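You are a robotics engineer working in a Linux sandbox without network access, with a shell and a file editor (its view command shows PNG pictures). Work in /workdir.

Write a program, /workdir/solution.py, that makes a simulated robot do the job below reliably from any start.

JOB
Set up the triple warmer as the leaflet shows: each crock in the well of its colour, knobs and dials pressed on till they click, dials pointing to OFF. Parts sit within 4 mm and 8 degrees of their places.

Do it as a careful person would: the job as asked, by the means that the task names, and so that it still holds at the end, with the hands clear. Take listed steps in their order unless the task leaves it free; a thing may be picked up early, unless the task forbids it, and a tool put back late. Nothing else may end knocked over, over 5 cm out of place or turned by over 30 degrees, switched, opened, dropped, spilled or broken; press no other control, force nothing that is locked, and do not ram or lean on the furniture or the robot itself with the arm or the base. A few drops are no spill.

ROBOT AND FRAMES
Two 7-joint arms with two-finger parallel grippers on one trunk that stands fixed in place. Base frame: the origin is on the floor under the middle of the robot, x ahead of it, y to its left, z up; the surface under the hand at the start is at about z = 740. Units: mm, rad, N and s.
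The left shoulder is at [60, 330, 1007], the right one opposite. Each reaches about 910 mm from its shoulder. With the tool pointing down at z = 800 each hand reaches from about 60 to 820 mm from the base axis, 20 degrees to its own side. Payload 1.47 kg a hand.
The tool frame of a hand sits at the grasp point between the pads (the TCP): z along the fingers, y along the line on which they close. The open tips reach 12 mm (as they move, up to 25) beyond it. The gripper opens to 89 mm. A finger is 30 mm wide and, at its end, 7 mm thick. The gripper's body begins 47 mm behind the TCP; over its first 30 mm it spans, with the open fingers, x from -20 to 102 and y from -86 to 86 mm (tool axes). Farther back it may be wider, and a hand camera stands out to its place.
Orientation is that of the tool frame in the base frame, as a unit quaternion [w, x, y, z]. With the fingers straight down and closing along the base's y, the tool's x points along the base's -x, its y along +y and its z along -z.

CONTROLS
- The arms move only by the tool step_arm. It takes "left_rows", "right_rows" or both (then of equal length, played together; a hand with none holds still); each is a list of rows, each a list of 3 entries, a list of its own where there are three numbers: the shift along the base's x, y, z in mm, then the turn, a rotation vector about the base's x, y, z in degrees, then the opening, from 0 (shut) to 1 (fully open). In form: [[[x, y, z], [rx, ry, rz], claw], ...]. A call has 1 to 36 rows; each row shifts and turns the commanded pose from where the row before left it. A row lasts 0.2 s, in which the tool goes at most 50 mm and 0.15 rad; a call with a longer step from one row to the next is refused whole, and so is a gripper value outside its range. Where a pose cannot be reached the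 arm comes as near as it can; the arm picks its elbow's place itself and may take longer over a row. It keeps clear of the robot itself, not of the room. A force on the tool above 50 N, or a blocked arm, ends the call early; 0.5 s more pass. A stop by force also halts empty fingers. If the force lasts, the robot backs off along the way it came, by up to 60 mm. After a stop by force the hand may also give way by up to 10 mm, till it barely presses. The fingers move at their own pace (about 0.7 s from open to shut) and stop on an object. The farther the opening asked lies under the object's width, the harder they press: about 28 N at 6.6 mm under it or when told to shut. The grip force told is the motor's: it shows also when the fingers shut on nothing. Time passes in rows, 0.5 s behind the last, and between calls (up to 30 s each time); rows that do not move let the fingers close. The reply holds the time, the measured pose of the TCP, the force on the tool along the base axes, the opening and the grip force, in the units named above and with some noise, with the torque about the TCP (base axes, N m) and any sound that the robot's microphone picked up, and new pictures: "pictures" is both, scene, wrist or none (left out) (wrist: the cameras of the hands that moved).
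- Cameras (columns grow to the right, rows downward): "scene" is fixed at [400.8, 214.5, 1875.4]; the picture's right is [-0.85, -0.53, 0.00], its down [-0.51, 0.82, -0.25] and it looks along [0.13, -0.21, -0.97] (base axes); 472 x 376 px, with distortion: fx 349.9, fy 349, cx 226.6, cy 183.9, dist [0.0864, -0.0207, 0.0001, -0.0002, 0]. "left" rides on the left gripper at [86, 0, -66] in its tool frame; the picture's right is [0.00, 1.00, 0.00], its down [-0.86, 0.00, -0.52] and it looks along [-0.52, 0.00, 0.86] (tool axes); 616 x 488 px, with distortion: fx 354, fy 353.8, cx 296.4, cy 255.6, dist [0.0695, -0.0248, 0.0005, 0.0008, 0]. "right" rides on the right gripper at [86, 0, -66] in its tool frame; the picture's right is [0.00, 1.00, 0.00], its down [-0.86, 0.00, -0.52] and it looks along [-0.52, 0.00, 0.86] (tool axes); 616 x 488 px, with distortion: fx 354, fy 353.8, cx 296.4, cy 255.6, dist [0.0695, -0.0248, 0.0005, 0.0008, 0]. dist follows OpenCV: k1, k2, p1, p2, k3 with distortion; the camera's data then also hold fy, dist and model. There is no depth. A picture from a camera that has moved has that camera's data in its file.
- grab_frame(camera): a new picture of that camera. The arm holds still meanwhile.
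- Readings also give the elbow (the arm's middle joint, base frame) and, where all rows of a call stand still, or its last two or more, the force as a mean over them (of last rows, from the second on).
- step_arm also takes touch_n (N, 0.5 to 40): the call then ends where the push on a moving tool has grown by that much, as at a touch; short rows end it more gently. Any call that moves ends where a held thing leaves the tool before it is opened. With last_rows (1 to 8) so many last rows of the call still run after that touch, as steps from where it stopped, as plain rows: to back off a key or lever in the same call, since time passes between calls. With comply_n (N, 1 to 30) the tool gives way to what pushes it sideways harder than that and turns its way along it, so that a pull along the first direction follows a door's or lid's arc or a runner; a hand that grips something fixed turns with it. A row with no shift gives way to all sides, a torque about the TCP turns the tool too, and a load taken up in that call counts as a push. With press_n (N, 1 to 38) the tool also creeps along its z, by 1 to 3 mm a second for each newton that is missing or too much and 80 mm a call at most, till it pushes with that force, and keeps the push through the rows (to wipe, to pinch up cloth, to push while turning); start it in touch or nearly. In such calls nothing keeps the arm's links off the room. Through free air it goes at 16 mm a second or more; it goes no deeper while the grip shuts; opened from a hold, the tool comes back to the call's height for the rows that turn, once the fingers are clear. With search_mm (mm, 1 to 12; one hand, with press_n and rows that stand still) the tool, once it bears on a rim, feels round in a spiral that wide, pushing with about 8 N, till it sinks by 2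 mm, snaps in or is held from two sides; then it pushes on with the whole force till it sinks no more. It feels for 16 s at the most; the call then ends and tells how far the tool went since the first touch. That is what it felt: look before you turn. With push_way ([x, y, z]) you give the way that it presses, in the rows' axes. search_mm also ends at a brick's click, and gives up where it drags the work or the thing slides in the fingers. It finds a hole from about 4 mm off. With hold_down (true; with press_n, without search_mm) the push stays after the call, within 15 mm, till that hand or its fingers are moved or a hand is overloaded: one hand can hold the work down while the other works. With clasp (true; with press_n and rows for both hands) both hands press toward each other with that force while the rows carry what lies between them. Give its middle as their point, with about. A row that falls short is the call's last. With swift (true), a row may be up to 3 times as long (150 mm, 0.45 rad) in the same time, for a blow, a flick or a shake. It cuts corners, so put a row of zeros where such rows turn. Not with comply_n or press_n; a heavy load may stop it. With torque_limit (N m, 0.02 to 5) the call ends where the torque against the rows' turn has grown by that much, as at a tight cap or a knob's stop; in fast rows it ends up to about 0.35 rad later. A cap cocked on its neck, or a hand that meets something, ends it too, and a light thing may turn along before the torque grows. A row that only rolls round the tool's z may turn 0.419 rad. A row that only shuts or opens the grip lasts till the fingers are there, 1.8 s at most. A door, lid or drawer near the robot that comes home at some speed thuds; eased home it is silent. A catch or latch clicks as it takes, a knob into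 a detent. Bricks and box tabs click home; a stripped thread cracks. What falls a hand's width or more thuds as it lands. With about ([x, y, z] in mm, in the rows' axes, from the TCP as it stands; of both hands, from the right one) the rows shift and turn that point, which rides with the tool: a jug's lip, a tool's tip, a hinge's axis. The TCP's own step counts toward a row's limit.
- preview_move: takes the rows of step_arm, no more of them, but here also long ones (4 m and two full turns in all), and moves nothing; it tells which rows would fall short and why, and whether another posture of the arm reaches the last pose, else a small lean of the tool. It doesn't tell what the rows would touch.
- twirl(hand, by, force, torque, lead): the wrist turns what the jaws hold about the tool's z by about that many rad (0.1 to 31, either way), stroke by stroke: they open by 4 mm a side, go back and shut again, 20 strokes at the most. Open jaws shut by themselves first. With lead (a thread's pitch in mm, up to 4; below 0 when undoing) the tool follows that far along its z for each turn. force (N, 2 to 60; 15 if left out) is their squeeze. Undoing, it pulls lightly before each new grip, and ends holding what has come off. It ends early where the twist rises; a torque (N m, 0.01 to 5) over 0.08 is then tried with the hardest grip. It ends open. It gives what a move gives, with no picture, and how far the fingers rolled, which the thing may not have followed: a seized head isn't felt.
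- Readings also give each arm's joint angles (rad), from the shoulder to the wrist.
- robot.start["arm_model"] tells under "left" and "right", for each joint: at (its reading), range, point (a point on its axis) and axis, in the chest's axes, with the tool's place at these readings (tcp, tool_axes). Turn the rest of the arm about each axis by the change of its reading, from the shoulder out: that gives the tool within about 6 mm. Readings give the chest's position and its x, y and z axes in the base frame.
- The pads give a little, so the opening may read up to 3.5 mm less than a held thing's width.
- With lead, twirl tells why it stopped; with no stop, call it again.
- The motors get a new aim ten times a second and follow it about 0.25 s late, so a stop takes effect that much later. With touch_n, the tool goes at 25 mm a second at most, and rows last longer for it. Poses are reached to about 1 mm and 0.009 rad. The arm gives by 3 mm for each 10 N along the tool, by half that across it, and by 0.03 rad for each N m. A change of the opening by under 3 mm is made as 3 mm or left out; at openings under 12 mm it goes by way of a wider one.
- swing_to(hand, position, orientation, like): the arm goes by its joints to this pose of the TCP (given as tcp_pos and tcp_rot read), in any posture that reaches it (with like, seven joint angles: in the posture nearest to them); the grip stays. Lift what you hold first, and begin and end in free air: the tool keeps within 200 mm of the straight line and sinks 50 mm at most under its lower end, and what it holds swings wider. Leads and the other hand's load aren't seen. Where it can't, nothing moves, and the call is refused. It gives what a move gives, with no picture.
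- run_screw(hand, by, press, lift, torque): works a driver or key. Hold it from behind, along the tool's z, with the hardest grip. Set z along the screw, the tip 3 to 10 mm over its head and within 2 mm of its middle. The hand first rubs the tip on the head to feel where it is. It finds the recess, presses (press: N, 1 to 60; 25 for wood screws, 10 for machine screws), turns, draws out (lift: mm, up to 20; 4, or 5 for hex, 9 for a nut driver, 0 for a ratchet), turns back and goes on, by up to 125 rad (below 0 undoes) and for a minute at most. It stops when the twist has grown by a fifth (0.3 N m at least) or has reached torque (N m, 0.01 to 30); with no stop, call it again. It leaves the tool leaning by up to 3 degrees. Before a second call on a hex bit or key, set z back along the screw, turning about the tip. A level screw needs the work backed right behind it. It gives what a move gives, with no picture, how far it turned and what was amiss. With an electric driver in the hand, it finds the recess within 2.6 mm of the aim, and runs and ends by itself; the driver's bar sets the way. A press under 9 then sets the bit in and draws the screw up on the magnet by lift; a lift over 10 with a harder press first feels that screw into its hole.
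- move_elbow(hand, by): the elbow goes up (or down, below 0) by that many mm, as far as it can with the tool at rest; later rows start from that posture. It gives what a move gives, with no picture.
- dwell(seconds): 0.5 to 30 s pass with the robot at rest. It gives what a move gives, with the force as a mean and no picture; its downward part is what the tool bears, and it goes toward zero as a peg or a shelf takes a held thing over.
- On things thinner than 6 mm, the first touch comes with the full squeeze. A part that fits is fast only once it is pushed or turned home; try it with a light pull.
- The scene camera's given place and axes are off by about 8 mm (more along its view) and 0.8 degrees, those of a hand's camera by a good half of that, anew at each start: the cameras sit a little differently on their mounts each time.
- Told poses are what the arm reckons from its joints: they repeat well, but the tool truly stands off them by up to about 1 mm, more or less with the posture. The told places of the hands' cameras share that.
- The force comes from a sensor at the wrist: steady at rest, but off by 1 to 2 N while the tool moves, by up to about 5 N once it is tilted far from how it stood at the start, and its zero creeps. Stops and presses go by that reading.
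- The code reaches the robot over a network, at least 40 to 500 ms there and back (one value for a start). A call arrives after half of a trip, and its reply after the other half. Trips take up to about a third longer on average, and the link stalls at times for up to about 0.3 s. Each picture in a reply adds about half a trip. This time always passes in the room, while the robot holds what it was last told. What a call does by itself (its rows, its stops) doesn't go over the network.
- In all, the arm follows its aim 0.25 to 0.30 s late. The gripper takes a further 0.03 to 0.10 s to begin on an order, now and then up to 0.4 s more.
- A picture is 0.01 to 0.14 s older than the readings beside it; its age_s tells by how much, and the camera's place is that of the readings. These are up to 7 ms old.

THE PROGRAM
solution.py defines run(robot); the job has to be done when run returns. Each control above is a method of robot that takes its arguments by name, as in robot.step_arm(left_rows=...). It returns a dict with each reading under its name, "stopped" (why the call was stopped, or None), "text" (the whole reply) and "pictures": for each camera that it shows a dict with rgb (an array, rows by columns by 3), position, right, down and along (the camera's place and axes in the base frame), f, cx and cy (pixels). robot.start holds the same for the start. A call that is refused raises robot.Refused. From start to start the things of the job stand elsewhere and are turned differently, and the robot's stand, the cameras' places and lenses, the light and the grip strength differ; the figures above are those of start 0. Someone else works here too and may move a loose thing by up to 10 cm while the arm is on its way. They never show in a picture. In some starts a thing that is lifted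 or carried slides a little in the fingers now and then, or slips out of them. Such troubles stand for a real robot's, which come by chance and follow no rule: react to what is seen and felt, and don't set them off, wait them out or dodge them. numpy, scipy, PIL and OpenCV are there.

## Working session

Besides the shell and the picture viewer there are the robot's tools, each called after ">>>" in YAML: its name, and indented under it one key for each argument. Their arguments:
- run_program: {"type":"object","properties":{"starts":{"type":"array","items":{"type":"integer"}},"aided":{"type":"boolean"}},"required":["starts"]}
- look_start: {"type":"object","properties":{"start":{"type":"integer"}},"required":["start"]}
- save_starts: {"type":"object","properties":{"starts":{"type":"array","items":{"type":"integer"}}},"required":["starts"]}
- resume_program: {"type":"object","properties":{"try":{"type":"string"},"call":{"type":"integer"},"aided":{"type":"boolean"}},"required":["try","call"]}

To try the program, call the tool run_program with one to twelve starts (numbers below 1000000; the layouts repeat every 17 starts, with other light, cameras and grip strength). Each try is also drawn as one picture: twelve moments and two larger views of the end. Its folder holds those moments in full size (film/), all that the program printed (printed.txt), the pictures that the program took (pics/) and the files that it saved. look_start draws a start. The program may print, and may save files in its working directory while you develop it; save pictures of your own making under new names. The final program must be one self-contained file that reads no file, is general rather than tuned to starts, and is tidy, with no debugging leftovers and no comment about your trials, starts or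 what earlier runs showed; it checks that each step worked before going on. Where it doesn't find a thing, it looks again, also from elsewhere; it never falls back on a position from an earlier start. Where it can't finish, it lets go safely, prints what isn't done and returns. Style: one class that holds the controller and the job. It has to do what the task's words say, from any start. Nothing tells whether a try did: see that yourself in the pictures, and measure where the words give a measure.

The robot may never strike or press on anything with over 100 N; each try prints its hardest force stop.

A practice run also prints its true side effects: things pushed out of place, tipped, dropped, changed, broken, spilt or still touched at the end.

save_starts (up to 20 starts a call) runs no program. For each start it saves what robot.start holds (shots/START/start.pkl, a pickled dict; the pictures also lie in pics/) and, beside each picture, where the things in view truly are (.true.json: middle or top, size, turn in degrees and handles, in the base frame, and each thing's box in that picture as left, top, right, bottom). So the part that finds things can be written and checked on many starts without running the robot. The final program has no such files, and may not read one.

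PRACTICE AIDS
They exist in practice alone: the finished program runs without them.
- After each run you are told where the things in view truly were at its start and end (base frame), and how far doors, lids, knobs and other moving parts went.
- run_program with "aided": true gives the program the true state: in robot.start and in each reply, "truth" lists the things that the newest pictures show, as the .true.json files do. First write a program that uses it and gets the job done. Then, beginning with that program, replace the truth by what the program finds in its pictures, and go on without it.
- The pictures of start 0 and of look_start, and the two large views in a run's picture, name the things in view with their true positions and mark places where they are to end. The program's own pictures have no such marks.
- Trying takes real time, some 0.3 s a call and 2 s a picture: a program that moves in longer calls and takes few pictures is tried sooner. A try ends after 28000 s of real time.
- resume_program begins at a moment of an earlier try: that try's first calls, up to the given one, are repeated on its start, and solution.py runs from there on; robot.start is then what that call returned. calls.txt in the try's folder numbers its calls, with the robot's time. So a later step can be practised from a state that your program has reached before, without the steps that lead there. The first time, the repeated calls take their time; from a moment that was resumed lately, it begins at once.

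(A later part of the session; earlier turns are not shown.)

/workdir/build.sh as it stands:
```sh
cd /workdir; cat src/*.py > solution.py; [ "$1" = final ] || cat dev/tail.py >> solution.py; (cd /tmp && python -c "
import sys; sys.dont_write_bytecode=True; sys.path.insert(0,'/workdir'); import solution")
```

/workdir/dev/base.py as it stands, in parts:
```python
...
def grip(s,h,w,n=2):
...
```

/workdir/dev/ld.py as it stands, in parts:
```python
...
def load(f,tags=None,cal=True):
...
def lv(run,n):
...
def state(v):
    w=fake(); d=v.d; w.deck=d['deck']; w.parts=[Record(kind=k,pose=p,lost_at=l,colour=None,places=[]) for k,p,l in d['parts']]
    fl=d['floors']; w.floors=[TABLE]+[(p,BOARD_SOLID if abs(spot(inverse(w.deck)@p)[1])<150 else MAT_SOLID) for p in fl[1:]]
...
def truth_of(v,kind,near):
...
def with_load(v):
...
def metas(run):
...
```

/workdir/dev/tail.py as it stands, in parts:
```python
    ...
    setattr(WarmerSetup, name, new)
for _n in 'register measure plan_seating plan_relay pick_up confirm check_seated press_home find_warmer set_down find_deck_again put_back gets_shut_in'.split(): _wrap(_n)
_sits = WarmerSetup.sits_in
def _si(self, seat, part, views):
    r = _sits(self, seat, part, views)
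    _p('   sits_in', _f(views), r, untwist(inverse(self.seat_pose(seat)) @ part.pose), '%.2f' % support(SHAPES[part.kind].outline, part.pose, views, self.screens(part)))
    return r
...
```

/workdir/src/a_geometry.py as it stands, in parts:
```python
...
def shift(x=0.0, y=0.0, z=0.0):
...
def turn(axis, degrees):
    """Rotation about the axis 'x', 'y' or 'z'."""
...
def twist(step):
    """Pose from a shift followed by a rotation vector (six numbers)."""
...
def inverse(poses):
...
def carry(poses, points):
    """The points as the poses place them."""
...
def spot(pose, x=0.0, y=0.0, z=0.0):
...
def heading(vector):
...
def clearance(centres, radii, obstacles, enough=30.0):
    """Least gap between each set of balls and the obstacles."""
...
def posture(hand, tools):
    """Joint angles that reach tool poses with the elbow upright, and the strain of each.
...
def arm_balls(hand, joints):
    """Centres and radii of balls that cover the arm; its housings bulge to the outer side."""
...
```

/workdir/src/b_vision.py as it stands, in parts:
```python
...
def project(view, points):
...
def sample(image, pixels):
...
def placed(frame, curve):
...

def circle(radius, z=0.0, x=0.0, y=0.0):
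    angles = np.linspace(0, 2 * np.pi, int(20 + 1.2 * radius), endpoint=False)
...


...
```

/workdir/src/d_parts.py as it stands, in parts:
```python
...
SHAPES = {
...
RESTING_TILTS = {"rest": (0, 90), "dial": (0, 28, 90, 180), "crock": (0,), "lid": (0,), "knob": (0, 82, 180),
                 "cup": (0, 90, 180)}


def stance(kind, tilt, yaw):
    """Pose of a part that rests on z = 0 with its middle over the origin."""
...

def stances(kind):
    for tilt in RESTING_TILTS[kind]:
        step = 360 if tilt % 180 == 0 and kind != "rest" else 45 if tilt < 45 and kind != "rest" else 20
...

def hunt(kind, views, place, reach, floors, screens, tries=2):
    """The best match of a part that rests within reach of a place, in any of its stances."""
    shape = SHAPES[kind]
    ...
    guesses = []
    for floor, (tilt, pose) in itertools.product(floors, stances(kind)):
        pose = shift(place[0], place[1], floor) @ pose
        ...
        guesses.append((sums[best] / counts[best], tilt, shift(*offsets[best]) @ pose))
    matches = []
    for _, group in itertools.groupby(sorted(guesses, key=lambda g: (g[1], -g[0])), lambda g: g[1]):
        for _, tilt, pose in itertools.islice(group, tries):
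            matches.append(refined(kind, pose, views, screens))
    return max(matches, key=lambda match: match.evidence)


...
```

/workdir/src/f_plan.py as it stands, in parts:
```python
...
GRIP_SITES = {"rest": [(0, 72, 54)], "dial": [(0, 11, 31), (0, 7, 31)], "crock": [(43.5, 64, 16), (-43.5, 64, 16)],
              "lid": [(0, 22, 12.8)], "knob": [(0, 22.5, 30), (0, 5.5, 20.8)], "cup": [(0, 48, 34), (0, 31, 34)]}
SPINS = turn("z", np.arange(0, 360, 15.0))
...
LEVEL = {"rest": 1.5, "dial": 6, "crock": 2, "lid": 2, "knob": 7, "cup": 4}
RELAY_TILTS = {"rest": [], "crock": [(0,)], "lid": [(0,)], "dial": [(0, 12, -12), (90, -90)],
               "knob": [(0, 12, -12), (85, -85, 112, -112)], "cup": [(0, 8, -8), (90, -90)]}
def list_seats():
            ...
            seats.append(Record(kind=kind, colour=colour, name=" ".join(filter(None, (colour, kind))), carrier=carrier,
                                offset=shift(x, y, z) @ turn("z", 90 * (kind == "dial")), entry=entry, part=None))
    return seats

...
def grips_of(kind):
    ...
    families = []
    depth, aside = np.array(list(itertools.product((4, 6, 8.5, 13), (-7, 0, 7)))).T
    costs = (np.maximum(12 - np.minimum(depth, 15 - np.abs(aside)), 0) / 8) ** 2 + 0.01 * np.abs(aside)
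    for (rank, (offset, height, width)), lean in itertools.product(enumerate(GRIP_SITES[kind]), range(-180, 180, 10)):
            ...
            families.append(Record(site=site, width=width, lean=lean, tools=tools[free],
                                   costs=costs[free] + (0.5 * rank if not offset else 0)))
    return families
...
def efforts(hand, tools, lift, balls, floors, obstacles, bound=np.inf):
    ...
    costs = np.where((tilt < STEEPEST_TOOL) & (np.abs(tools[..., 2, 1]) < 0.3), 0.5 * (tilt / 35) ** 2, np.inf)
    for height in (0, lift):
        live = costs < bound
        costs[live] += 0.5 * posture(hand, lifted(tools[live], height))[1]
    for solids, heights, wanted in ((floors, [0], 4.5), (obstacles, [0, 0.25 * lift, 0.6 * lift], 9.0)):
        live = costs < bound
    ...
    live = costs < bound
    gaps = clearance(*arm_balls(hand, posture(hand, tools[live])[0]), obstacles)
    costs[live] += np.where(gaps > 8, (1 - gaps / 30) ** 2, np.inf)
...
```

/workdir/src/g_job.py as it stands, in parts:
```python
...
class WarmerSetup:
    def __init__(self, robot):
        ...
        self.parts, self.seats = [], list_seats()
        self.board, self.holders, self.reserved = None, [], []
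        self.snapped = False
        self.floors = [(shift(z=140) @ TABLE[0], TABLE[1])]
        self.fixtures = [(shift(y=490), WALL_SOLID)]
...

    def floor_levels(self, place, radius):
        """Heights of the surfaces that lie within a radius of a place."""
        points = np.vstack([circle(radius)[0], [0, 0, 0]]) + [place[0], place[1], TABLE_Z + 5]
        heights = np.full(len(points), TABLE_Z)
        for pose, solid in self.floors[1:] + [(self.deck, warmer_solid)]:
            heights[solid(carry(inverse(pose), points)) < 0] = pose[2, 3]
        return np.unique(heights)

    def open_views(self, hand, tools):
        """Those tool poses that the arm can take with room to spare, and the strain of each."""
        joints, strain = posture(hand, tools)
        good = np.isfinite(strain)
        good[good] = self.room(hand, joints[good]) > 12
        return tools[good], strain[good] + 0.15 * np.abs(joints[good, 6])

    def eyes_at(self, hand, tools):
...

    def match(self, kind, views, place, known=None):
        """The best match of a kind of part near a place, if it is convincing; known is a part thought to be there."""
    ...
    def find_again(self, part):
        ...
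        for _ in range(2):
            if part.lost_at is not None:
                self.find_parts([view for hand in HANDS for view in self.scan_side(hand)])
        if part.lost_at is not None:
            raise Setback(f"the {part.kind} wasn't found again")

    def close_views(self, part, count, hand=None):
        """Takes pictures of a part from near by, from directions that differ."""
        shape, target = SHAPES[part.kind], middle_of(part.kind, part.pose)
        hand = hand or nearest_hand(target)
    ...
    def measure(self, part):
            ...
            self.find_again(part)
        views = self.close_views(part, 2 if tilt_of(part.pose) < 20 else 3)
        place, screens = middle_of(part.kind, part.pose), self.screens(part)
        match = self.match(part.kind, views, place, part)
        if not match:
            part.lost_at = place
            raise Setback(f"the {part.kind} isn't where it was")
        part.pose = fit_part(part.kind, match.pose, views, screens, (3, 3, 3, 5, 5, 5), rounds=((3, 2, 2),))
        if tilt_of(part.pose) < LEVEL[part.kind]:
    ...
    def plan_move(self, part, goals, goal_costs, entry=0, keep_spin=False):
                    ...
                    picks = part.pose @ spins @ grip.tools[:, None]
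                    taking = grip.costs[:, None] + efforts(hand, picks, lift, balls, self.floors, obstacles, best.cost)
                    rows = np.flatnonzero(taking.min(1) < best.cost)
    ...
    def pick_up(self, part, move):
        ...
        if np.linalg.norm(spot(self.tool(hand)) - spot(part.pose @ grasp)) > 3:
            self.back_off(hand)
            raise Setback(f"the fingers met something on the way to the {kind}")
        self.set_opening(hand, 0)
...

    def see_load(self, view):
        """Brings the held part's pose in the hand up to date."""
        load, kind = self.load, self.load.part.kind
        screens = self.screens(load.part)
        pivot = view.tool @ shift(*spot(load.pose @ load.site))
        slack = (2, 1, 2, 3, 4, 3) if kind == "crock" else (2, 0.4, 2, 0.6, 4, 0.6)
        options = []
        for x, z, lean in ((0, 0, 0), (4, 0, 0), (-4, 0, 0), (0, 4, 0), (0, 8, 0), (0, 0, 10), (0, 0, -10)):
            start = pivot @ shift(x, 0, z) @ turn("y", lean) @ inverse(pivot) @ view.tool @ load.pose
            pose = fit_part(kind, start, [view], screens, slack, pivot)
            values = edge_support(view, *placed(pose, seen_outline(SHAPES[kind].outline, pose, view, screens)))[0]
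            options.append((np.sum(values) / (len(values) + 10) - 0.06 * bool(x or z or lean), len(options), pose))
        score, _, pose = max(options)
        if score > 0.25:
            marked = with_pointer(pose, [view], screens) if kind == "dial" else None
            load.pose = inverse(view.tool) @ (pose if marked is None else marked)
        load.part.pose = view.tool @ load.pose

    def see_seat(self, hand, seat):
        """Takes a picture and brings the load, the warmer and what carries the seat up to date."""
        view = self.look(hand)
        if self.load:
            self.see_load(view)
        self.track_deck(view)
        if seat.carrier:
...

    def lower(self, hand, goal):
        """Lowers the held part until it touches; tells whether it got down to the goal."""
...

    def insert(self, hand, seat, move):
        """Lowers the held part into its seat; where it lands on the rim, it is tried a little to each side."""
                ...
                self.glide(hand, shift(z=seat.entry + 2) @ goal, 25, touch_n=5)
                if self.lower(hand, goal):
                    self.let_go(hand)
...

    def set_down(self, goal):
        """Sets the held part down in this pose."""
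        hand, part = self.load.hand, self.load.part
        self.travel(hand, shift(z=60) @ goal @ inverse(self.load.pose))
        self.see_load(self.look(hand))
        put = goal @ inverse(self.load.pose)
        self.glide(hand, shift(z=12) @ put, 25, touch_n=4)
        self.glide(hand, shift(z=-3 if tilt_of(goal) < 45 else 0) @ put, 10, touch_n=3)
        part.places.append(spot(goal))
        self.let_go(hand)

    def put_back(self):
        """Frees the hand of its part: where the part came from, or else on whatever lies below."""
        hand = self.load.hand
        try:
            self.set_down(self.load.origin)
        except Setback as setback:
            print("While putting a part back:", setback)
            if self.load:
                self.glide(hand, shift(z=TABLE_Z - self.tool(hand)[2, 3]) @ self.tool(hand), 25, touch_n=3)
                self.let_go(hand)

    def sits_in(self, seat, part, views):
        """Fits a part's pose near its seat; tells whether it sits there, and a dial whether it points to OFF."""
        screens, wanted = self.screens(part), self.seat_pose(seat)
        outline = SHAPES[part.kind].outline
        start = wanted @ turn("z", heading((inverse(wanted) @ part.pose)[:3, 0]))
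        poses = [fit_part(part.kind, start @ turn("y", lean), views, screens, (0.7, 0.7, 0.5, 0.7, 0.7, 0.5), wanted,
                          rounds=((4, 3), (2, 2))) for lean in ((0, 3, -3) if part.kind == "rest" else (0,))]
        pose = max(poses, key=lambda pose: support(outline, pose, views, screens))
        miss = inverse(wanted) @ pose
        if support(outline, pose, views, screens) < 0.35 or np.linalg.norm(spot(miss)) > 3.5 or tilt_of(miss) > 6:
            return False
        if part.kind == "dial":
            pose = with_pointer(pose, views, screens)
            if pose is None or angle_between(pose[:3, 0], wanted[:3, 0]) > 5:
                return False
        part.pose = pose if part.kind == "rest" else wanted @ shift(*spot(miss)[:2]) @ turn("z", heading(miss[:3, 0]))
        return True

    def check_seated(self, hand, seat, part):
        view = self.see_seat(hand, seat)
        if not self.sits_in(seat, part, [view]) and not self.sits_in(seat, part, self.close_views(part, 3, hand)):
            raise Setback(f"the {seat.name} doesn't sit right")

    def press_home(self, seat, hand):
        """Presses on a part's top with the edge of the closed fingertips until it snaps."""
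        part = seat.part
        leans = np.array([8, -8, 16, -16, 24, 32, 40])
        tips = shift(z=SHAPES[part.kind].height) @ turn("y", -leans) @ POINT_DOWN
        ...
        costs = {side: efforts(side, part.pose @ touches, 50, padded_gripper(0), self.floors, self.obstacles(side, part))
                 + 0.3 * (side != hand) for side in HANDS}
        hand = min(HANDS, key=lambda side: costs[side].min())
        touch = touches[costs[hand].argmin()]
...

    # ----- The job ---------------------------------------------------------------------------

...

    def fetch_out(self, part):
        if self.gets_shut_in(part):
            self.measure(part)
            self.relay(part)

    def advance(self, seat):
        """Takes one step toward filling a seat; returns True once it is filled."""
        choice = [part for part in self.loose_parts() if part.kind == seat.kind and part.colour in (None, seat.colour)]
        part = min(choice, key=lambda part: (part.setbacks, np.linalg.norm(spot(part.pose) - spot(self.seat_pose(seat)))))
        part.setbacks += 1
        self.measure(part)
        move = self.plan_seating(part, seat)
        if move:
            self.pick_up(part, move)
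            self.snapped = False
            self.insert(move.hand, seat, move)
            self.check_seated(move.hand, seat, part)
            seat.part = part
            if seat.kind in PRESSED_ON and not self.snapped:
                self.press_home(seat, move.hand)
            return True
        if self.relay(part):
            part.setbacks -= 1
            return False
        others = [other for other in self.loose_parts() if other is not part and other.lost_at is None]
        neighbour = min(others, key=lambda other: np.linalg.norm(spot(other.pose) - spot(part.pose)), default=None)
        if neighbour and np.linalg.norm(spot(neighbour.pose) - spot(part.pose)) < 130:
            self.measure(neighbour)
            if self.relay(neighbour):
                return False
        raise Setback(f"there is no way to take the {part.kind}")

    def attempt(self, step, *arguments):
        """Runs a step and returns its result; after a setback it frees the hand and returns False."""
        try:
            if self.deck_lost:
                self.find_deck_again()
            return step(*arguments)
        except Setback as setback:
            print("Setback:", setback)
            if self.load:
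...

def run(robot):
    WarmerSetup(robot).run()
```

View /workdir/dev/a.jpg

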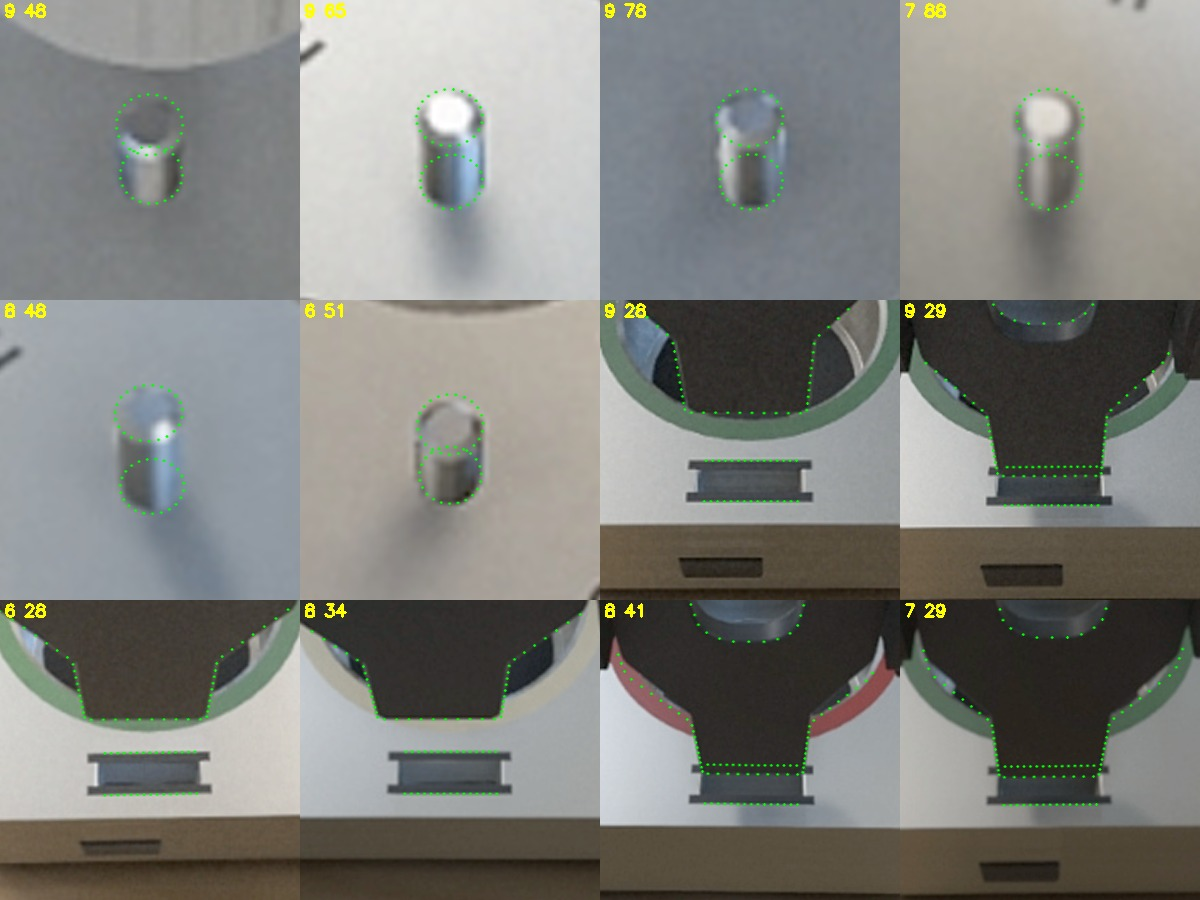

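```bash
cd /workdir && cat > dev/q7.py <<'E'
exec(open('dev/ld.py').read())
import sys
for run in sys.argv[2:]:
  last=-5
  for r,n,d in metas(run):
    if d['load'] and d['load'][0] in sys.argv[1].split(','):
        v=lv(run,n); w=with_load(v); k=d['load'][0]
        if n!=last+1: prior=d['load'][1]
        last=n
        t=truth_of(v,k,spot(v.tool@prior))
        if not t or np.linalg.norm(middle_of(k,v.tool@prior)-t['centre'])>25: continue
        sc=w.screens(w.load.part); piv=v.tool@shift(*spot(prior@d['load'][2])); out=[]
        slack = (2, 1, 2, 3, 4, 3) if k == "crock" else (2, 0.4, 2, 0.6, 4, 0.6)
        for x,z,l in [(0,0,0)]+[(x,z,l) for x in (0,) for z in (0,4,8) for l in (0,10,-10)][1:]+[(4,0,0),(-4,0,0)]:
            p=fit_part(k,shift(z=-z)@piv@shift(x)@turn('y',l)@inverse(piv)@v.tool@prior,[v],sc,slack,piv)
            out.append((support(SHAPES[k].outline,p,[v],sc),np.linalg.norm(middle_of(k,p)-t['centre']),tilt_of(p),(x,z,l)))
        b=max(out[1:]); e0=middle_of(k,v.tool@prior)-t['centre']
        print(run[-1],n,k,'pri%4.1f%5.1f t%d|'%(np.hypot(*e0[:2]),e0[2],t.get('tilt',0)),'%.2f e%.1f t%.0f'%out[0][:3],'|',('%.2f e%.1f t%.0f'%b[:3]) if b[0]>out[0][0]+.03 else '-')
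E
python dev/q7.py rest,crock,lid,knob,cup 016_start9 016_start7 016_start8 | paste - - 
```

```text
9 28 rest pri 1.0  1.2 t0| 0.62 e1.2 t0 | -	9 29 rest pri 1.2  1.4 t0| 0.55 e0.4 t1 | 0.59 e4.2 t4
9 30 rest pri 1.8  2.3 t1| 0.66 e2.0 t0 | -	9 31 rest pri 1.8  1.2 t1| 0.58 e1.0 t0 | 0.62 e5.0 t4
9 36 rest pri 1.1  4.8 t1| 0.60 e2.8 t0 | -	9 37 rest pri 1.3  4.8 t1| 0.65 e2.2 t0 | -
9 42 rest pri 0.7  0.6 t1| 0.58 e1.1 t1 | -	9 43 rest pri 0.1  0.2 t1| 0.62 e0.8 t0 | -
9 88 crock pri 0.4  3.4 t0| 0.72 e1.9 t1 | 0.76 e1.4 t1	9 89 crock pri 0.6  0.2 t1| 0.76 e1.6 t0 | -
9 94 crock pri 2.4  4.6 t5| 0.46 e3.7 t2 | 0.53 e2.7 t2	9 95 crock pri 2.8  4.6 t3| 0.44 e4.6 t1 | 0.65 e2.1 t2
9 100 crock pri 0.9  2.4 t2| 0.70 e2.1 t2 | -	9 101 crock pri 1.2  1.7 t1| 0.69 e1.9 t0 | -
9 106 lid pri 2.1  1.4 t0| 0.68 e2.2 t1 | -	9 107 lid pri 2.0  2.0 t1| 0.74 e2.6 t0 | -
9 112 lid pri 1.5  2.1 t1| 0.63 e2.0 t1 | -	9 113 lid pri 2.2  1.7 t0| 0.66 e2.5 t0 | -
9 136 lid pri 1.8  1.7 t1| 0.62 e2.5 t1 | -	9 137 lid pri 1.7  1.5 t0| 0.71 e2.6 t0 | -
9 142 knob pri 1.6  1.9 t1| 0.52 e3.9 t1 | -	9 143 knob pri 1.0  1.1 t1| 0.60 e3.6 t1 | -
9 144 knob pri 1.0  1.4 t1| 0.60 e3.6 t0 | -	9 145 knob pri 1.1  1.9 t1| 0.60 e4.1 t0 | -
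9 152 knob pri 2.0  0.7 t1| 0.53 e1.7 t1 | -	9 153 knob pri 1.3  0.7 t2| 0.59 e1.5 t1 | -
9 160 knob pri 0.9 -0.4 t0| 0.62 e1.3 t3 | -	9 161 knob pri 1.1  0.4 t3| 0.62 e1.4 t0 | -
9 162 knob pri 1.4  0.4 t2| 0.58 e1.5 t1 | -	9 163 knob pri 1.9  1.0 t3| 0.61 e2.4 t1 | -
9 170 cup pri 1.2  1.2 t0| 0.83 e1.2 t0 | -	9 171 cup pri 1.7  1.3 t0| 0.84 e1.8 t0 | -
7 28 rest pri 1.5 -1.5 t0| 0.66 e2.0 t1 | -	7 29 rest pri 1.1 -1.6 t1| 0.54 e1.3 t0 | 0.63 e6.9 t4
7 34 rest pri 1.2 -1.7 t0| 0.62 e1.6 t1 | -	7 35 rest pri 1.7 -1.9 t1| 0.68 e3.3 t1 | -
7 40 rest pri 0.7 -1.6 t0| 0.53 e1.7 t0 | -	7 41 rest pri 1.8 -1.6 t1| 0.59 e2.1 t0 | -
7 103 crock pri 4.9  5.3 t10| 0.12 e5.9 t2 | 0.31 e3.1 t9	7 104 crock pri 5.5  5.7 t10| 0.17 e7.7 t1 | 0.45 e2.5 t10
7 105 crock pri 5.6  5.2 t10| 0.13 e6.5 t2 | 0.35 e3.9 t9	7 106 crock pri 5.7  4.6 t10| 0.15 e6.8 t2 | 0.39 e3.8 t9
7 107 crock pri 4.4  4.6 t8| 0.21 e4.7 t3 | 0.47 e0.8 t10	7 108 crock pri 3.5  4.9 t4| 0.17 e6.3 t11 | 0.52 e0.4 t2
7 116 crock pri 1.8  2.2 t4| 0.37 e2.6 t1 | 0.41 e5.3 t2	7 117 crock pri 1.9  2.6 t4| 0.44 e3.1 t1 | 0.49 e2.2 t2
7 118 crock pri 1.5  2.1 t3| 0.53 e1.1 t3 | -	7 119 crock pri 1.0  2.7 t1| 0.45 e1.3 t2 | 0.52 e1.1 t1
7 124 crock pri 1.8  2.3 t5| 0.52 e1.5 t4 | -	7 125 crock pri 1.3  3.4 t1| 0.44 e4.4 t2 | 0.52 e0.5 t2
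7 130 crock pri 0.3  0.8 t2| 0.65 e1.1 t2 | -	7 131 crock pri 0.8  1.5 t1| 0.70 e1.6 t1 | -
7 136 lid pri 0.1  1.8 t0| 0.67 e1.5 t0 | -	7 137 lid pri 0.0  1.8 t1| 0.70 e1.3 t0 | -
7 142 lid pri 0.7  0.1 t0| 0.69 e0.9 t1 | -	7 143 lid pri 0.3 -0.4 t1| 0.68 e0.5 t0 | -
7 148 lid pri 1.2 -0.5 t0| 0.63 e0.0 t0 | -	7 149 lid pri 1.0 -1.2 t0| 0.70 e1.1 t1 | -
7 154 knob pri 1.0 -1.9 t6| 0.27 e1.9 t1 | -	7 155 knob pri 0.8 -2.2 t5| 0.33 e2.4 t1 | -
7 156 knob pri 0.5 -2.0 t5| 0.40 e1.6 t0 | 0.45 e3.9 t6	7 157 knob pri 0.7 -2.3 t6| 0.38 e3.4 t7 | -
7 164 knob pri 0.8 -1.6 t0| 0.54 e1.4 t2 | -	7 165 knob pri 0.4 -1.8 t2| 0.49 e1.2 t1 | -
7 173 knob pri 0.7 -0.3 t115| 0.50 e0.5 t113 | -	7 184 knob pri 0.6  1.6 t89| 0.76 e0.9 t87 | 0.84 e1.4 t88
7 189 knob pri 0.4 -0.9 t17| 0.65 e0.8 t12 | -	7 193 knob pri 0.6 -0.9 t0| 0.53 e1.5 t1 | -
7 194 knob pri 0.3 -2.0 t1| 0.48 e1.0 t1 | -	7 201 cup pri 0.7 -1.3 t0| 0.80 e1.4 t0 | -
7 202 cup pri 0.3 -0.5 t0| 0.78 e0.5 t0 | -	8 28 rest pri 1.0 -0.7 t1| 0.63 e2.9 t0 | -
8 29 rest pri 1.0 -1.3 t0| 0.54 e2.8 t0 | -	8 34 rest pri 1.8 -1.1 t0| 0.67 e2.2 t1 | -
8 35 rest pri 1.6 -1.3 t1| 0.67 e2.5 t0 | -	8 40 rest pri 1.7 -2.2 t0| 0.64 e3.1 t0 | -
8 41 rest pri 1.6 -1.0 t0| 0.57 e3.4 t1 | 0.61 e2.4 t2	8 42 rest pri 0.9 -0.9 t4| 0.59 e3.0 t4 | 0.66 e1.9 t3
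8 43 rest pri 0.8 -0.9 t5| 0.62 e2.0 t4 | -	
```

```bash
cd /workdir && python - <<'E'
s=open('src/g_job.py').read()
def rep(a,b):
    global s
    assert s.count(a)==1,(s.count(a),a)
    s=s.replace(a,b)
def between(a,b,new):
    global s
    i=s.index(a); j=s.index(b,i); s=s[:i]+new+s[j:]

rep('''        good = np.isfinite(strain)
''','''        good = np.isfinite(strain) & (joints[:, 5] > 0)
''')
between('''    def floor_levels(''','''    def open_views(''','''    def floor_levels(self, place, radius):
        """Heights of the surfaces that lie within a radius of a place."""
        points = np.vstack([circle(radius)[0], circle(radius / 2)[0], [0, 0, 0]]) + [place[0], place[1], TABLE_Z + 5]
        heights = np.full(len(points), TABLE_Z)
        for pose, solid in self.floors[1:] + [(self.deck, WARMER_BLOCK)]:
            heights[solid(carry(inverse(pose), points)) < 0] = pose[2, 3]
        hollow = warmer_solid(carry(inverse(self.deck), points + [0, 0, DECK_HEIGHT - WELL_DEPTH])) > 0
        heights[hollow & (heights == self.deck[2, 3])] -= WELL_DEPTH
        return np.unique(heights)

    def on_warmer(self, part):
        place = middle_of(part.kind, part.pose)
        return place[2] > TABLE_Z + 20 and WARMER_BLOCK(spot(inverse(self.deck), *place) * [1, 1, 0]) < 8

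''')
between('''    def match(self''','''    def close_views(''','''    def match(self, kind, views, place, known=None, thorough=False):
        """The best match of a kind of part near a place, if it is convincing.

        known is a part thought to be there.  A thorough search also allows for a part that leans
        or lies in or on another one.
        """
        views = [view for view in views if sample(view.free, project(view, place[None]))[0] > 0.5]
        views = sorted(views, key=lambda view: np.linalg.norm(spot(view.eye) - place))[:4]
        if not views:
            return None
        screens = self.screens(known)
        reach = 27 if kind == "cup" or thorough else 12
        levels = list(self.floor_levels(place, reach + SHAPES[kind].radius))
        for part in self.parts if thorough else ():
            if part is not known and part.lost_at is None and np.linalg.norm((spot(part.pose) - place)[:2]) < 60:
                levels += [part.pose[2, 3] + ledge for ledge in LEDGES.get(part.kind, ())]
        match = hunt(kind, views, place, reach, levels, screens, ANY_TILT if thorough else RESTING_TILTS[kind])
        match.shade = shade(kind, match.pose, views)
        hull = carry(match.pose, SHAPES[kind].hull)
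        apart = clearance(hull, np.zeros(len(hull)), screens + self.floors) > -6
        doubted = any(np.linalg.norm(middle_of(kind, match.pose) - ghost) < 8 for ghost in self.ghosts)
        matches = [match] if apart and (known or colour_suits(kind, match.shade) and not doubted) else []
        if known:
            matches.append(refined(kind, known.pose, views, screens))
        return max((match for match in matches if match.support > 0.36), key=lambda match: match.evidence, default=None)

    def register(self, match):
        part = next((part for part in self.parts if part.kind == match.kind and part.lost_at is not None), None)
        if part is None:
            part = Record(kind=match.kind, colour=None, shade=match.shade, places=[], setbacks=0)
            self.parts.append(part)
            if match.kind == "rest" and tilt_of(match.pose) < 20:
                self.holders.append((levelled("rest", match.pose), HOLDER_SOLID))
        part.pose, part.lost_at = match.pose, None

    def comb(self, part, views, middle, half):
        """Searches an area patch by patch for a lost part, passing over the edges of what is known."""
        known = [(self.deck, deck_outline)] + [(other.pose, SHAPES[other.kind].outline) for other in self.parts
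                                               if other.lost_at is None]
        views = [without_outlines(view, known, self.screens()) for view in views]
        places = plan_grid((middle[0], middle[1], TABLE_Z + 45), half, 50).reshape(-1, 3)
        matches = []
        for place in sorted(places, key=lambda place: np.linalg.norm(place - part.lost_at)):
            matches += filter(None, [self.match(part.kind, views, place, thorough=True)])
            if matches and matches[-1].support > 0.55:
                break
        if matches:
            self.register(max(matches, key=lambda match: match.support))

    def find_again(self, part):
        """Looks for a part around where it was lost, then on the whole table and on the warmer."""
        place, deck = part.lost_at, spot(self.deck)
        views = self.scan(nearest_hand(place), place, (130, 130), 4)
        self.find_parts(views)
        if part.lost_at is not None:
            self.comb(part, views, place, (101, 101))
        for _ in range(2):
            if part.lost_at is not None:
                self.find_parts([view for hand in HANDS for view in self.scan_side(hand)])
            if part.lost_at is not None:
                self.comb(part, self.scan(nearest_hand(place), deck, (150, 240), 6), deck, (151, 226))
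        if part.lost_at is not None:
            self.parts = [other for other in self.parts if other is not part]
            raise Setback(f"the {part.kind} wasn't found again")

''')
rep('''        self.board, self.holders, self.reserved = None, [], []
        self.snapped = False
''','''        self.board, self.holders, self.reserved, self.ghosts = None, [], [], []
        self.snapped = False
''')
rep('''        if part.lost_at is not None:
            self.find_again(part)
        views = self.close_views(part, 2 if tilt_of(part.pose) < 20 else 3)
        place, screens = middle_of(part.kind, part.pose), self.screens(part)
        match = self.match(part.kind, views, place, part)
        if not match:
            part.lost_at = place
''','''        views = self.close_views(part, 2 if tilt_of(part.pose) < 20 else 3)
        place, screens = middle_of(part.kind, part.pose), self.screens(part)
        match = self.match(part.kind, views, place, part, thorough=self.on_warmer(part))
        if not match:
            part.lost_at = place
            self.ghosts.append(place)
''')
rep('''                    taking = grip.costs[:, None] + efforts''','''                    taking = grip.costs[:, None] + efforts''')
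between('''    def see_load(''','''    def see_seat(''','''    def see_load(self, view):
        """Brings the held part's pose in the hand up to date; where it doesn't match, the part may have slid."""
        load, kind = self.load, self.load.part.kind
        screens, expected = self.screens(load.part), view.tool @ load.pose
        pivot = shift(*spot(expected @ load.site)) @ turn("z", heading(view.tool[:3, 1]) - 90)
        overhang = np.sign(spot(inverse(pivot) @ expected)[1]) * (kind == "crock")
        slack = (2, 1, 2, 3, 4, 3) if overhang else (2, 0.4, 2, 0.6, 4, 0.6)

        def fitted(aside, drop, lean, sag):
            start = pivot @ twist((aside, 0, -drop, -sag * overhang, lean, 0)) @ inverse(pivot) @ expected
            pose = fit_part(kind, start, [view], screens, slack, pivot)
            return support(SHAPES[kind].outline, pose, [view], screens) - 0.04 * bool(aside or drop or lean), pose

        options = [fitted(0, 0, 0, 0)]
        if options[0][0] < (0.62 if overhang else 0.5):
            slides = itertools.product((0, 4, -4), (0, 4, 8), (0, 10, -10), (0, 4, 8) if overhang else (0,))
            options += [fitted(*slide) for slide in slides]
        score, pose = max(options, key=lambda option: option[0])
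        if score > 0.25:
            marked = with_pointer(pose, [view], screens) if kind == "dial" else None
            load.pose = inverse(view.tool) @ (pose if marked is None else marked)
        load.part.pose = view.tool @ load.pose

''')
between('''    def lower(''','''    def insert(''','''    def lower(self, hand, goal, entry):
        """Lowers the held part until it touches; tells whether it got into its seat."""
        self.glide(hand, shift(z=-5) @ goal, 12, touch_n=4)
        return self.tool(hand)[2, 3] - goal[2, 3] < np.clip(0.4 * entry, 3.5, 8)

''')
rep('''if self.lower(hand, goal):''','''if self.lower(hand, goal, seat.entry):''')
between('''    def set_down(''','''    def put_back(''','''    def set_down(self, goal):
        """Sets the held part down in this pose."""
        hand, part = self.load.hand, self.load.part
        self.travel(hand, shift(z=60) @ goal @ inverse(self.load.pose))
        self.see_load(self.look(hand))
        put = goal @ inverse(self.load.pose)
        part.places.append(spot(goal))
        if not self.glide(hand, shift(z=12) @ put, 25, touch_n=3):
            self.glide(hand, shift(z=-3 if tilt_of(goal) < 45 else 0) @ put, 10, touch_n=3)
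        if self.tool(hand)[2, 3] - put[2, 3] > 6:
            self.glide(hand, shift(z=60) @ put, 60)
            raise Setback(f"something lies where the {part.kind} was to go")
        self.let_go(hand)

''')
between('''    def put_back(''','''    def press_home(''','''    def put_back(self):
        """Frees the hand of its part: where the part came from, or else on whatever lies below."""
        hand = self.load.hand
        try:
            self.set_down(self.load.origin)
        except Setback as setback:
            print("While putting a part back:", setback)
            if self.load:
                self.glide(hand, shift(z=TABLE_Z - self.tool(hand)[2, 3]) @ self.tool(hand), 25, touch_n=3)
                self.let_go(hand)

    def sits_in(self, seat, views):
        """Fits a part's pose near its seat; tells whether it sits there, and a dial whether it points to OFF."""
        part, wanted = seat.part, self.seat_pose(seat)
        screens, outline = self.screens(part), SHAPES[part.kind].outline
        start = wanted @ turn("z", heading((inverse(wanted) @ part.pose)[:3, 0]))
        poses = [fit_part(part.kind, start @ turn("y", lean), views, screens, (0.7, 0.7, 0.5, 0.7, 0.7, 0.5), wanted,
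                          rounds=((4, 3), (2, 2))) for lean in ((0, 3, -3) if part.kind == "rest" else (0,))]
        pose = max(poses, key=lambda pose: support(outline, pose, views, screens))
        miss = inverse(wanted) @ pose
        if support(outline, pose, views, screens) < 0.35 or np.linalg.norm(spot(miss)) > 3.5 or tilt_of(miss) > 6:
            return False
        if part.kind == "dial":
            pose = with_pointer(pose, views, screens)
            if pose is None or abs(heading((inverse(wanted) @ pose)[:3, 0])) > (7 if seat.clicked else 4):
                return False
        part.pose = pose if part.kind == "rest" else wanted @ shift(*spot(miss)[:2]) @ turn("z", heading(miss[:3, 0]))
        return True

    def check_seated(self, seat):
        hand = seat.hand
        if hand in self.away and self.sits_in(seat, [self.see_seat(hand, seat)]):
            return True
        views = self.close_views(seat.part, 3, hand)
        self.track_deck(views[-1])
        return self.sits_in(seat, views)

''')
rep('''    def press_home(self, seat, hand):
        """Presses on a part's top with the edge of the closed fingertips until it snaps."""
        part = seat.part
''','''    def press_home(self, seat):
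        """Presses on a part's top with the edge of the closed fingertips until it snaps."""
        part = seat.part
''')
rep('''                 + 0.3 * (side != hand) for side in HANDS}
        hand = min(''','''                 + 0.3 * (side != seat.hand) for side in HANDS}
        hand = seat.hand = min(''')
between('''        self.back_off(hand)
        self.check_seated(hand, seat, part)''','''    # ----- The job''','''        seat.clicked, seat.presses = self.snapped, seat.presses + 1
        self.back_off(hand)

''')
between('''    def fetch_out(''','''def run(robot)''','''    def fetch_out(self, part):
        if part.lost_at is None and self.gets_shut_in(part):
            self.measure(part)
            self.relay(part)
        return True

    def fetch(self, seat):
        """Puts a part into a seat, or else brings it or its neighbour to a better place."""
        choice = [part for part in self.loose_parts() if part.kind == seat.kind and part.colour in (None, seat.colour)]
        if not choice:
            raise Setback(f"there is no {seat.name}")
        part = min(choice, key=lambda part: (not self.on_warmer(part), part.setbacks,
                                             np.linalg.norm(spot(part.pose) - spot(self.seat_pose(seat)))))
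        part.setbacks += 1
        self.measure(part)
        move = self.plan_seating(part, seat)
        if move:
            self.pick_up(part, move)
            self.snapped = False
            self.insert(move.hand, seat, move)
            seat.part, seat.hand, seat.clicked, seat.presses = part, move.hand, self.snapped, 0
        elif self.relay(part):
            part.setbacks -= 1
        else:
            others = [other for other in self.loose_parts() if other is not part]
            neighbour = min(others, key=lambda other: np.linalg.norm(spot(other.pose) - spot(part.pose)), default=None)
            if neighbour is None or np.linalg.norm(spot(neighbour.pose) - spot(part.pose)) > 130:
                raise Setback(f"there is no way to take the {part.kind}")
            self.measure(neighbour)
            self.relay(neighbour)

    def advance(self, seat):
        """Takes one step toward filling a seat; returns True once it is filled and checked."""
        stray = next((part for part in self.loose_parts() if part.kind != seat.kind and self.on_warmer(part)), None)
        if stray:
            self.measure(stray)
            self.relay(stray)
        elif seat.part is None:
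            self.fetch(seat)
        elif not self.check_seated(seat):
            if not seat.clicked:
                seat.part = None
            raise Setback(f"the {seat.name} doesn't sit right")
        elif seat.clicked or seat.kind not in PRESSED_ON:
            return True
        elif seat.presses < 3:
            self.press_home(seat)
        else:
            seat.part = None
            raise Setback(f"the {seat.name} doesn't click")
        return False

    def attempt(self, step, *arguments):
        """Runs a step, once all that was lost is found, and returns its result.

        After a setback it frees the hand and returns False.
        """
        try:
            if self.deck_lost:
                self.find_deck_again()
            for part in self.parts:
                if part.lost_at is not None:
                    self.find_again(part)
            return step(*arguments)
        except Setback as setback:
            print("Setback:", setback)
            if self.load:
                self.put_back()
            return False

    def install(self, seat):
        if not seat.carrier or seat.carrier.done:
            seat.done = any(self.attempt(self.advance, seat) for _ in range(16))

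    def run(self):
        try:
            self.survey()
            for part in self.parts:
                any(self.attempt(self.fetch_out, part) for _ in range(3))
            for seat in self.seats:
                self.install(seat)
        except Setback as setback:
            print("Stopped:", setback)
        for hand in list(self.away):
            self.attempt(self.park, hand)
        undone = [seat.name for seat in self.seats if not seat.done]
        print("Not done: " + ", ".join(undone) if undone else "The warmer is set up.")


''')
open('src/g_job.py','w').write(s)

s=open('src/f_plan.py').read()
rep('''entry=entry, part=None))''','''entry=entry,
                                part=None, hand=None, clicked=False, presses=0, done=False))''')
rep('''"lid": [(0, 22, 12.8)]''','''"lid": [(0, 23.5, 12.8)]''')
rep('''    depth, aside = np.array(list(itertools.product((4, 6, 8.5, 13), (-7, 0, 7)))).T
''','''    nips = [(1.3, 0), (1.2, 13.8), (1.2, -13.8), (3, 12), (3, -12)] * (kind == "rest")
    depth, aside = np.array(list(itertools.product((4, 6, 8.5, 13), (-7, 0, 7))) + nips).T
''')
rep('''costs=costs[free] + (0.5 * rank if not offset else 0)))''','''costs=costs[free] + ((lean / 16) ** 2 if offset else 0.5 * rank)))''')
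rep('''    for height in (0, lift):
        live = costs < bound
        costs[live] += 0.5 * posture(hand, lifted(tools[live], height))[1]
''','''    joints = np.zeros((2,) + costs.shape + (7,))
    for level, height in enumerate((0, lift)):
        live = costs < bound
        joints[level][live], strain = posture(hand, lifted(tools[live], height))
        costs[live] += 0.5 * strain
    costs[np.ptp(joints, axis=0).max(-1) > 0.9] = np.inf
''')
rep('''arm_balls(hand, posture(hand, tools[live])[0])''','''arm_balls(hand, joints[0][live])''')
rep('''RELAY_TILTS = {"rest": [], ''','''RELAY_TILTS = {"rest": [(90, -90)], ''')
open('src/f_plan.py','w').write(s)

s=open('src/d_parts.py').read()
rep('''                 "cup": (0, 90, 180)}
''','''                 "cup": (0, 90, 180)}
ANY_TILT = range(0, 181, 18)
LEDGES = {"crock": (5, 68), "lid": (6,)}
''')
rep('''def stances(kind):
    for tilt in RESTING_TILTS[kind]:''','''def stances(kind, tilts):
    for tilt in tilts:''')
rep('''def hunt(kind, views, place, reach, floors, screens, tries=2):
    """The best match of a part that rests within reach of a place, in any of its stances."""''','''def hunt(kind, views, place, reach, floors, screens, tilts):
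    """The best match of a part that rests within reach of a place, at any of these tilts."""''')
rep('''stances(kind)):''','''stances(kind, tilts)):''')
rep('''    matches = []
    for _, group in itertools.groupby(sorted(guesses, key=lambda g: (g[1], -g[0])), lambda g: g[1]):
        for _, tilt, pose in itertools.islice(group, tries):
            matches.append(refined(kind, pose, views, screens))
    return max(matches, key=lambda match: match.evidence)
''','''    guesses.sort(key=lambda guess: -guess[0])
    leaders = [guess for tilt in tilts for guess in [guess for guess in guesses if guess[1] == tilt][:2]]
    matches = [refined(kind, guess[2], views, screens) for guess in sorted(leaders, key=lambda guess: -guess[0])[:8]]
    return max(matches, key=lambda match: match.evidence)
''')
open('src/d_parts.py','w').write(s)

s=open('src/b_vision.py').read()
rep('''def circle(radius''','''def without_outlines(view, things, screens):
    """A copy of a view in which the edges of these things, each a pose and an outline, are wiped out."""
    keep = np.ones(view.free.shape, np.float32)
    for pose, outline in things:
        points, tangents = placed(pose, seen_outline(outline, pose, view, screens))
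        for start, end in zip(project(view, points - 3 * tangents), project(view, points + 3 * tangents)):
            cv2.line(keep, np.int32(start.round()).tolist(), np.int32(end.round()).tolist(), 0, 3)
    edges = view.edges * keep[..., None]
    return Record(**{**vars(view), "edges": edges, "wide_edges": cv2.GaussianBlur(edges, (0, 0), 1.2)})


def circle(radius''')
open('src/b_vision.py','w').write(s)

s=open('dev/tail.py').read()
rep('''def _si(self, seat, part, views):
    r = _sits(self, seat, part, views)
''','''def _si(self, seat, views):
    r = _sits(self, seat, views); part = seat.part
''')
rep('''def run(robot):
    try: WarmerSetup(robot).run()
''','''_SOL = dict(mat=MAT_SOLID, board=BOARD_SOLID, holder=HOLDER_SOLID, leaf=LEAFLET_SOLID, wall=WALL_SOLID, sill=SILL_SOLID, table=TABLE[1])
_att = WarmerSetup.attempt; os.makedirs('s', exist_ok=True)
def _attempt(self, step, *a):
    d = {k: v for k, v in vars(self).items() if k not in ('robot', 'readings', 'lens')}
    for k in ('floors', 'fixtures', 'holders'): d[k] = [(p, n) for p, f in d[k] for n in _SOL if _SOL[n] is f]
    pickle.dump(d, open('s/%04d.pkl' % _N[0], 'wb'))
    return _att(self, step, *a)
WarmerSetup.attempt = _attempt
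def _restore(self, d):
    for k in ('floors', 'fixtures', 'holders'): d[k] = [(p, _SOL[n]) for p, n in d[k]]
    vars(self).update(d)
_STATE = None
def _resumed(robot):
    w = WarmerSetup(robot); call, d = pickle.loads(_STATE); _restore(w, d); _N[0] = call
    for h in HANDS: w.look(h)
    w.survey = lambda: None; w.seats_all = w.seats
    if any(s.part for s in w.seats): w.fetch_out = lambda part: True
    inst = w.install; w.install = lambda seat: seat.done or inst(seat)
    return w
def _hook(w): w.run()
def run(robot):
    try: _hook(_resumed(robot) if _STATE else WarmerSetup(robot))
''')
s=s.replace("find_deck_again put_back gets_shut_in","find_deck_again put_back gets_shut_in comb")
open('dev/tail.py','w').write(s)
E
cat > dev/res.sh <<'E'
# sh dev/res.sh 018_start6 CALL [extra.py] : build a solution that resumes from the state saved at that call
cd /workdir; sh build.sh; python - "$1" "$2" <<'P'
import sys,pickle,glob
f=glob.glob('/workdir/runs/%s*/s/%04d.pkl'%(sys.argv[1],int(sys.argv[2])))[0]
open('/workdir/solution.py','a').write('\n_STATE = %r\n'%pickle.dumps((int(sys.argv[2]),pickle.load(open(f,'rb'))),2))
P
[ -z "$3" ] || cat $3 >> solution.py
E
sed -i 's/w.parts=\[Record(kind=k,pose=p,lost_at=l,colour=None,places=\[\])/w.parts=[Record(kind=k,pose=p,lost_at=l,colour=None,places=[],setbacks=0)/' dev/ld.py
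sh build.sh && python dev/q5.py dial,crock | head -5
```

```text
9 65 dial r P  0.2  0.4  1.3 D -0.9  0.7  1.0 R -1.0  0.4 -0.3
9 66 dial r P -0.7  0.4  1.1 D -0.6  0.6  1.0 R  0.1  0.2 -0.1
9 67 dial r P -0.1  0.7  0.9 D -1.0  0.7  0.4 R -0.9  0.0 -0.5
9 68 dial r P  0.1  0.1  0.8 D -0.7  0.5  0.3 R -0.8  0.3 -0.5
9 78 dial l P -0.5  0.9  1.4 D -0.5  1.9  0.7 R -0.1  1.0 -0.7
```

```bash
cd /workdir && cat > dev/q8.py <<'E'
exec(open('dev/ld.py').read())
def f(x): return '<%s t%.0f h%.0f>' % (' '.join('%.0f' % v for v in x[:3, 3]), tilt_of(x), heading(x[:3, 2]))
def mv(m): return m and '%s c%.1f lean%d pick%s put%s q6 %.1f %.1f'%(m.hand,m.cost,m.grip.lean,f(m.pick),f(m.put),posture(m.hand,m.pick)[0][5],posture(m.hand,m.put)[0][5])
v=lv('014_start4',55); w=state(v)
p=[q for q in w.parts if q.kind=='rest' and tilt_of(q.pose)>45][0]
t=time.time(); print(f(p.pose),mv(w.plan_seating(p,w.seats[2])),time.time()-t)
for place in ((-175,30,750),(-270,0,740),(-130,150,740),(-20,250,740),(140,100,740)):
  for yaw in range(0,360,90):
    c=spot(w.deck,*place[:2]); p.pose=shift(c[0],c[1],place[2])@stance('rest',90,yaw); t=time.time()
    m=w.plan_seating(p,w.seats[2]); print(place,yaw,mv(m) if m else 'relay %s'%mv(w.plan_relay(p)),'%.1f'%(time.time()-t))
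E
python dev/q8.py
```

```text
<555 213 743 t74 h172> None 0.3792243003845215
(-175, 30, 750) 0 relay right c4.0 lean-90 pick<508 123 773 t180 h0> put<629 -447 765 t180 h-90> q6 0.9 0.7 0.8
(-175, 30, 750) 90 left c7.6 lean60 pick<478 151 778 t150 h-90> put<709 214 859 t120 h0> q6 0.6 -0.7 0.3
(-175, 30, 750) 180 relay right c3.6 lean-90 pick<449 123 773 t180 h-90> put<629 -447 765 t180 h-90> q6 0.8 0.7 0.8
(-175, 30, 750) 270 left c7.5 lean60 pick<478 95 778 t150 h90> put<709 214 859 t120 h0> q6 1.1 -0.7 0.3
(-270, 0, 740) 0 relay right c4.0 lean-90 pick<399 92 764 t180 h0> put<643 -447 766 t180 h-90> q6 0.7 0.8 0.8
(-270, 0, 740) 90 left c7.3 lean60 pick<384 120 768 t150 h-90> put<709 214 859 t120 h0> q6 0.5 -0.7 0.4
(-270, 0, 740) 180 relay right c3.7 lean-90 pick<354 92 763 t180 h-90> put<629 -447 765 t180 h-90> q6 0.6 0.7 0.8
(-270, 0, 740) 270 left c6.7 lean60 pick<384 64 768 t150 h90> put<709 214 859 t120 h0> q6 1.1 -0.7 0.4
(-130, 150, 740) 0 relay None 0.6
(-130, 150, 740) 90 relay None 0.7
(-130, 150, 740) 180 relay None 0.5
(-130, 150, 740) 270 relay None 0.5
(-20, 250, 740) 0 relay None 0.5
(-20, 250, 740) 90 relay None 0.5
(-20, 250, 740) 180 relay None 0.5
(-20, 250, 740) 270 relay None 0.5
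(140, 100, 740) 0 relay None 0.5
(140, 100, 740) 90 relay None 0.5
(140, 100, 740) 180 relay None 0.6
(140, 100, 740) 270 relay None 0.5
```

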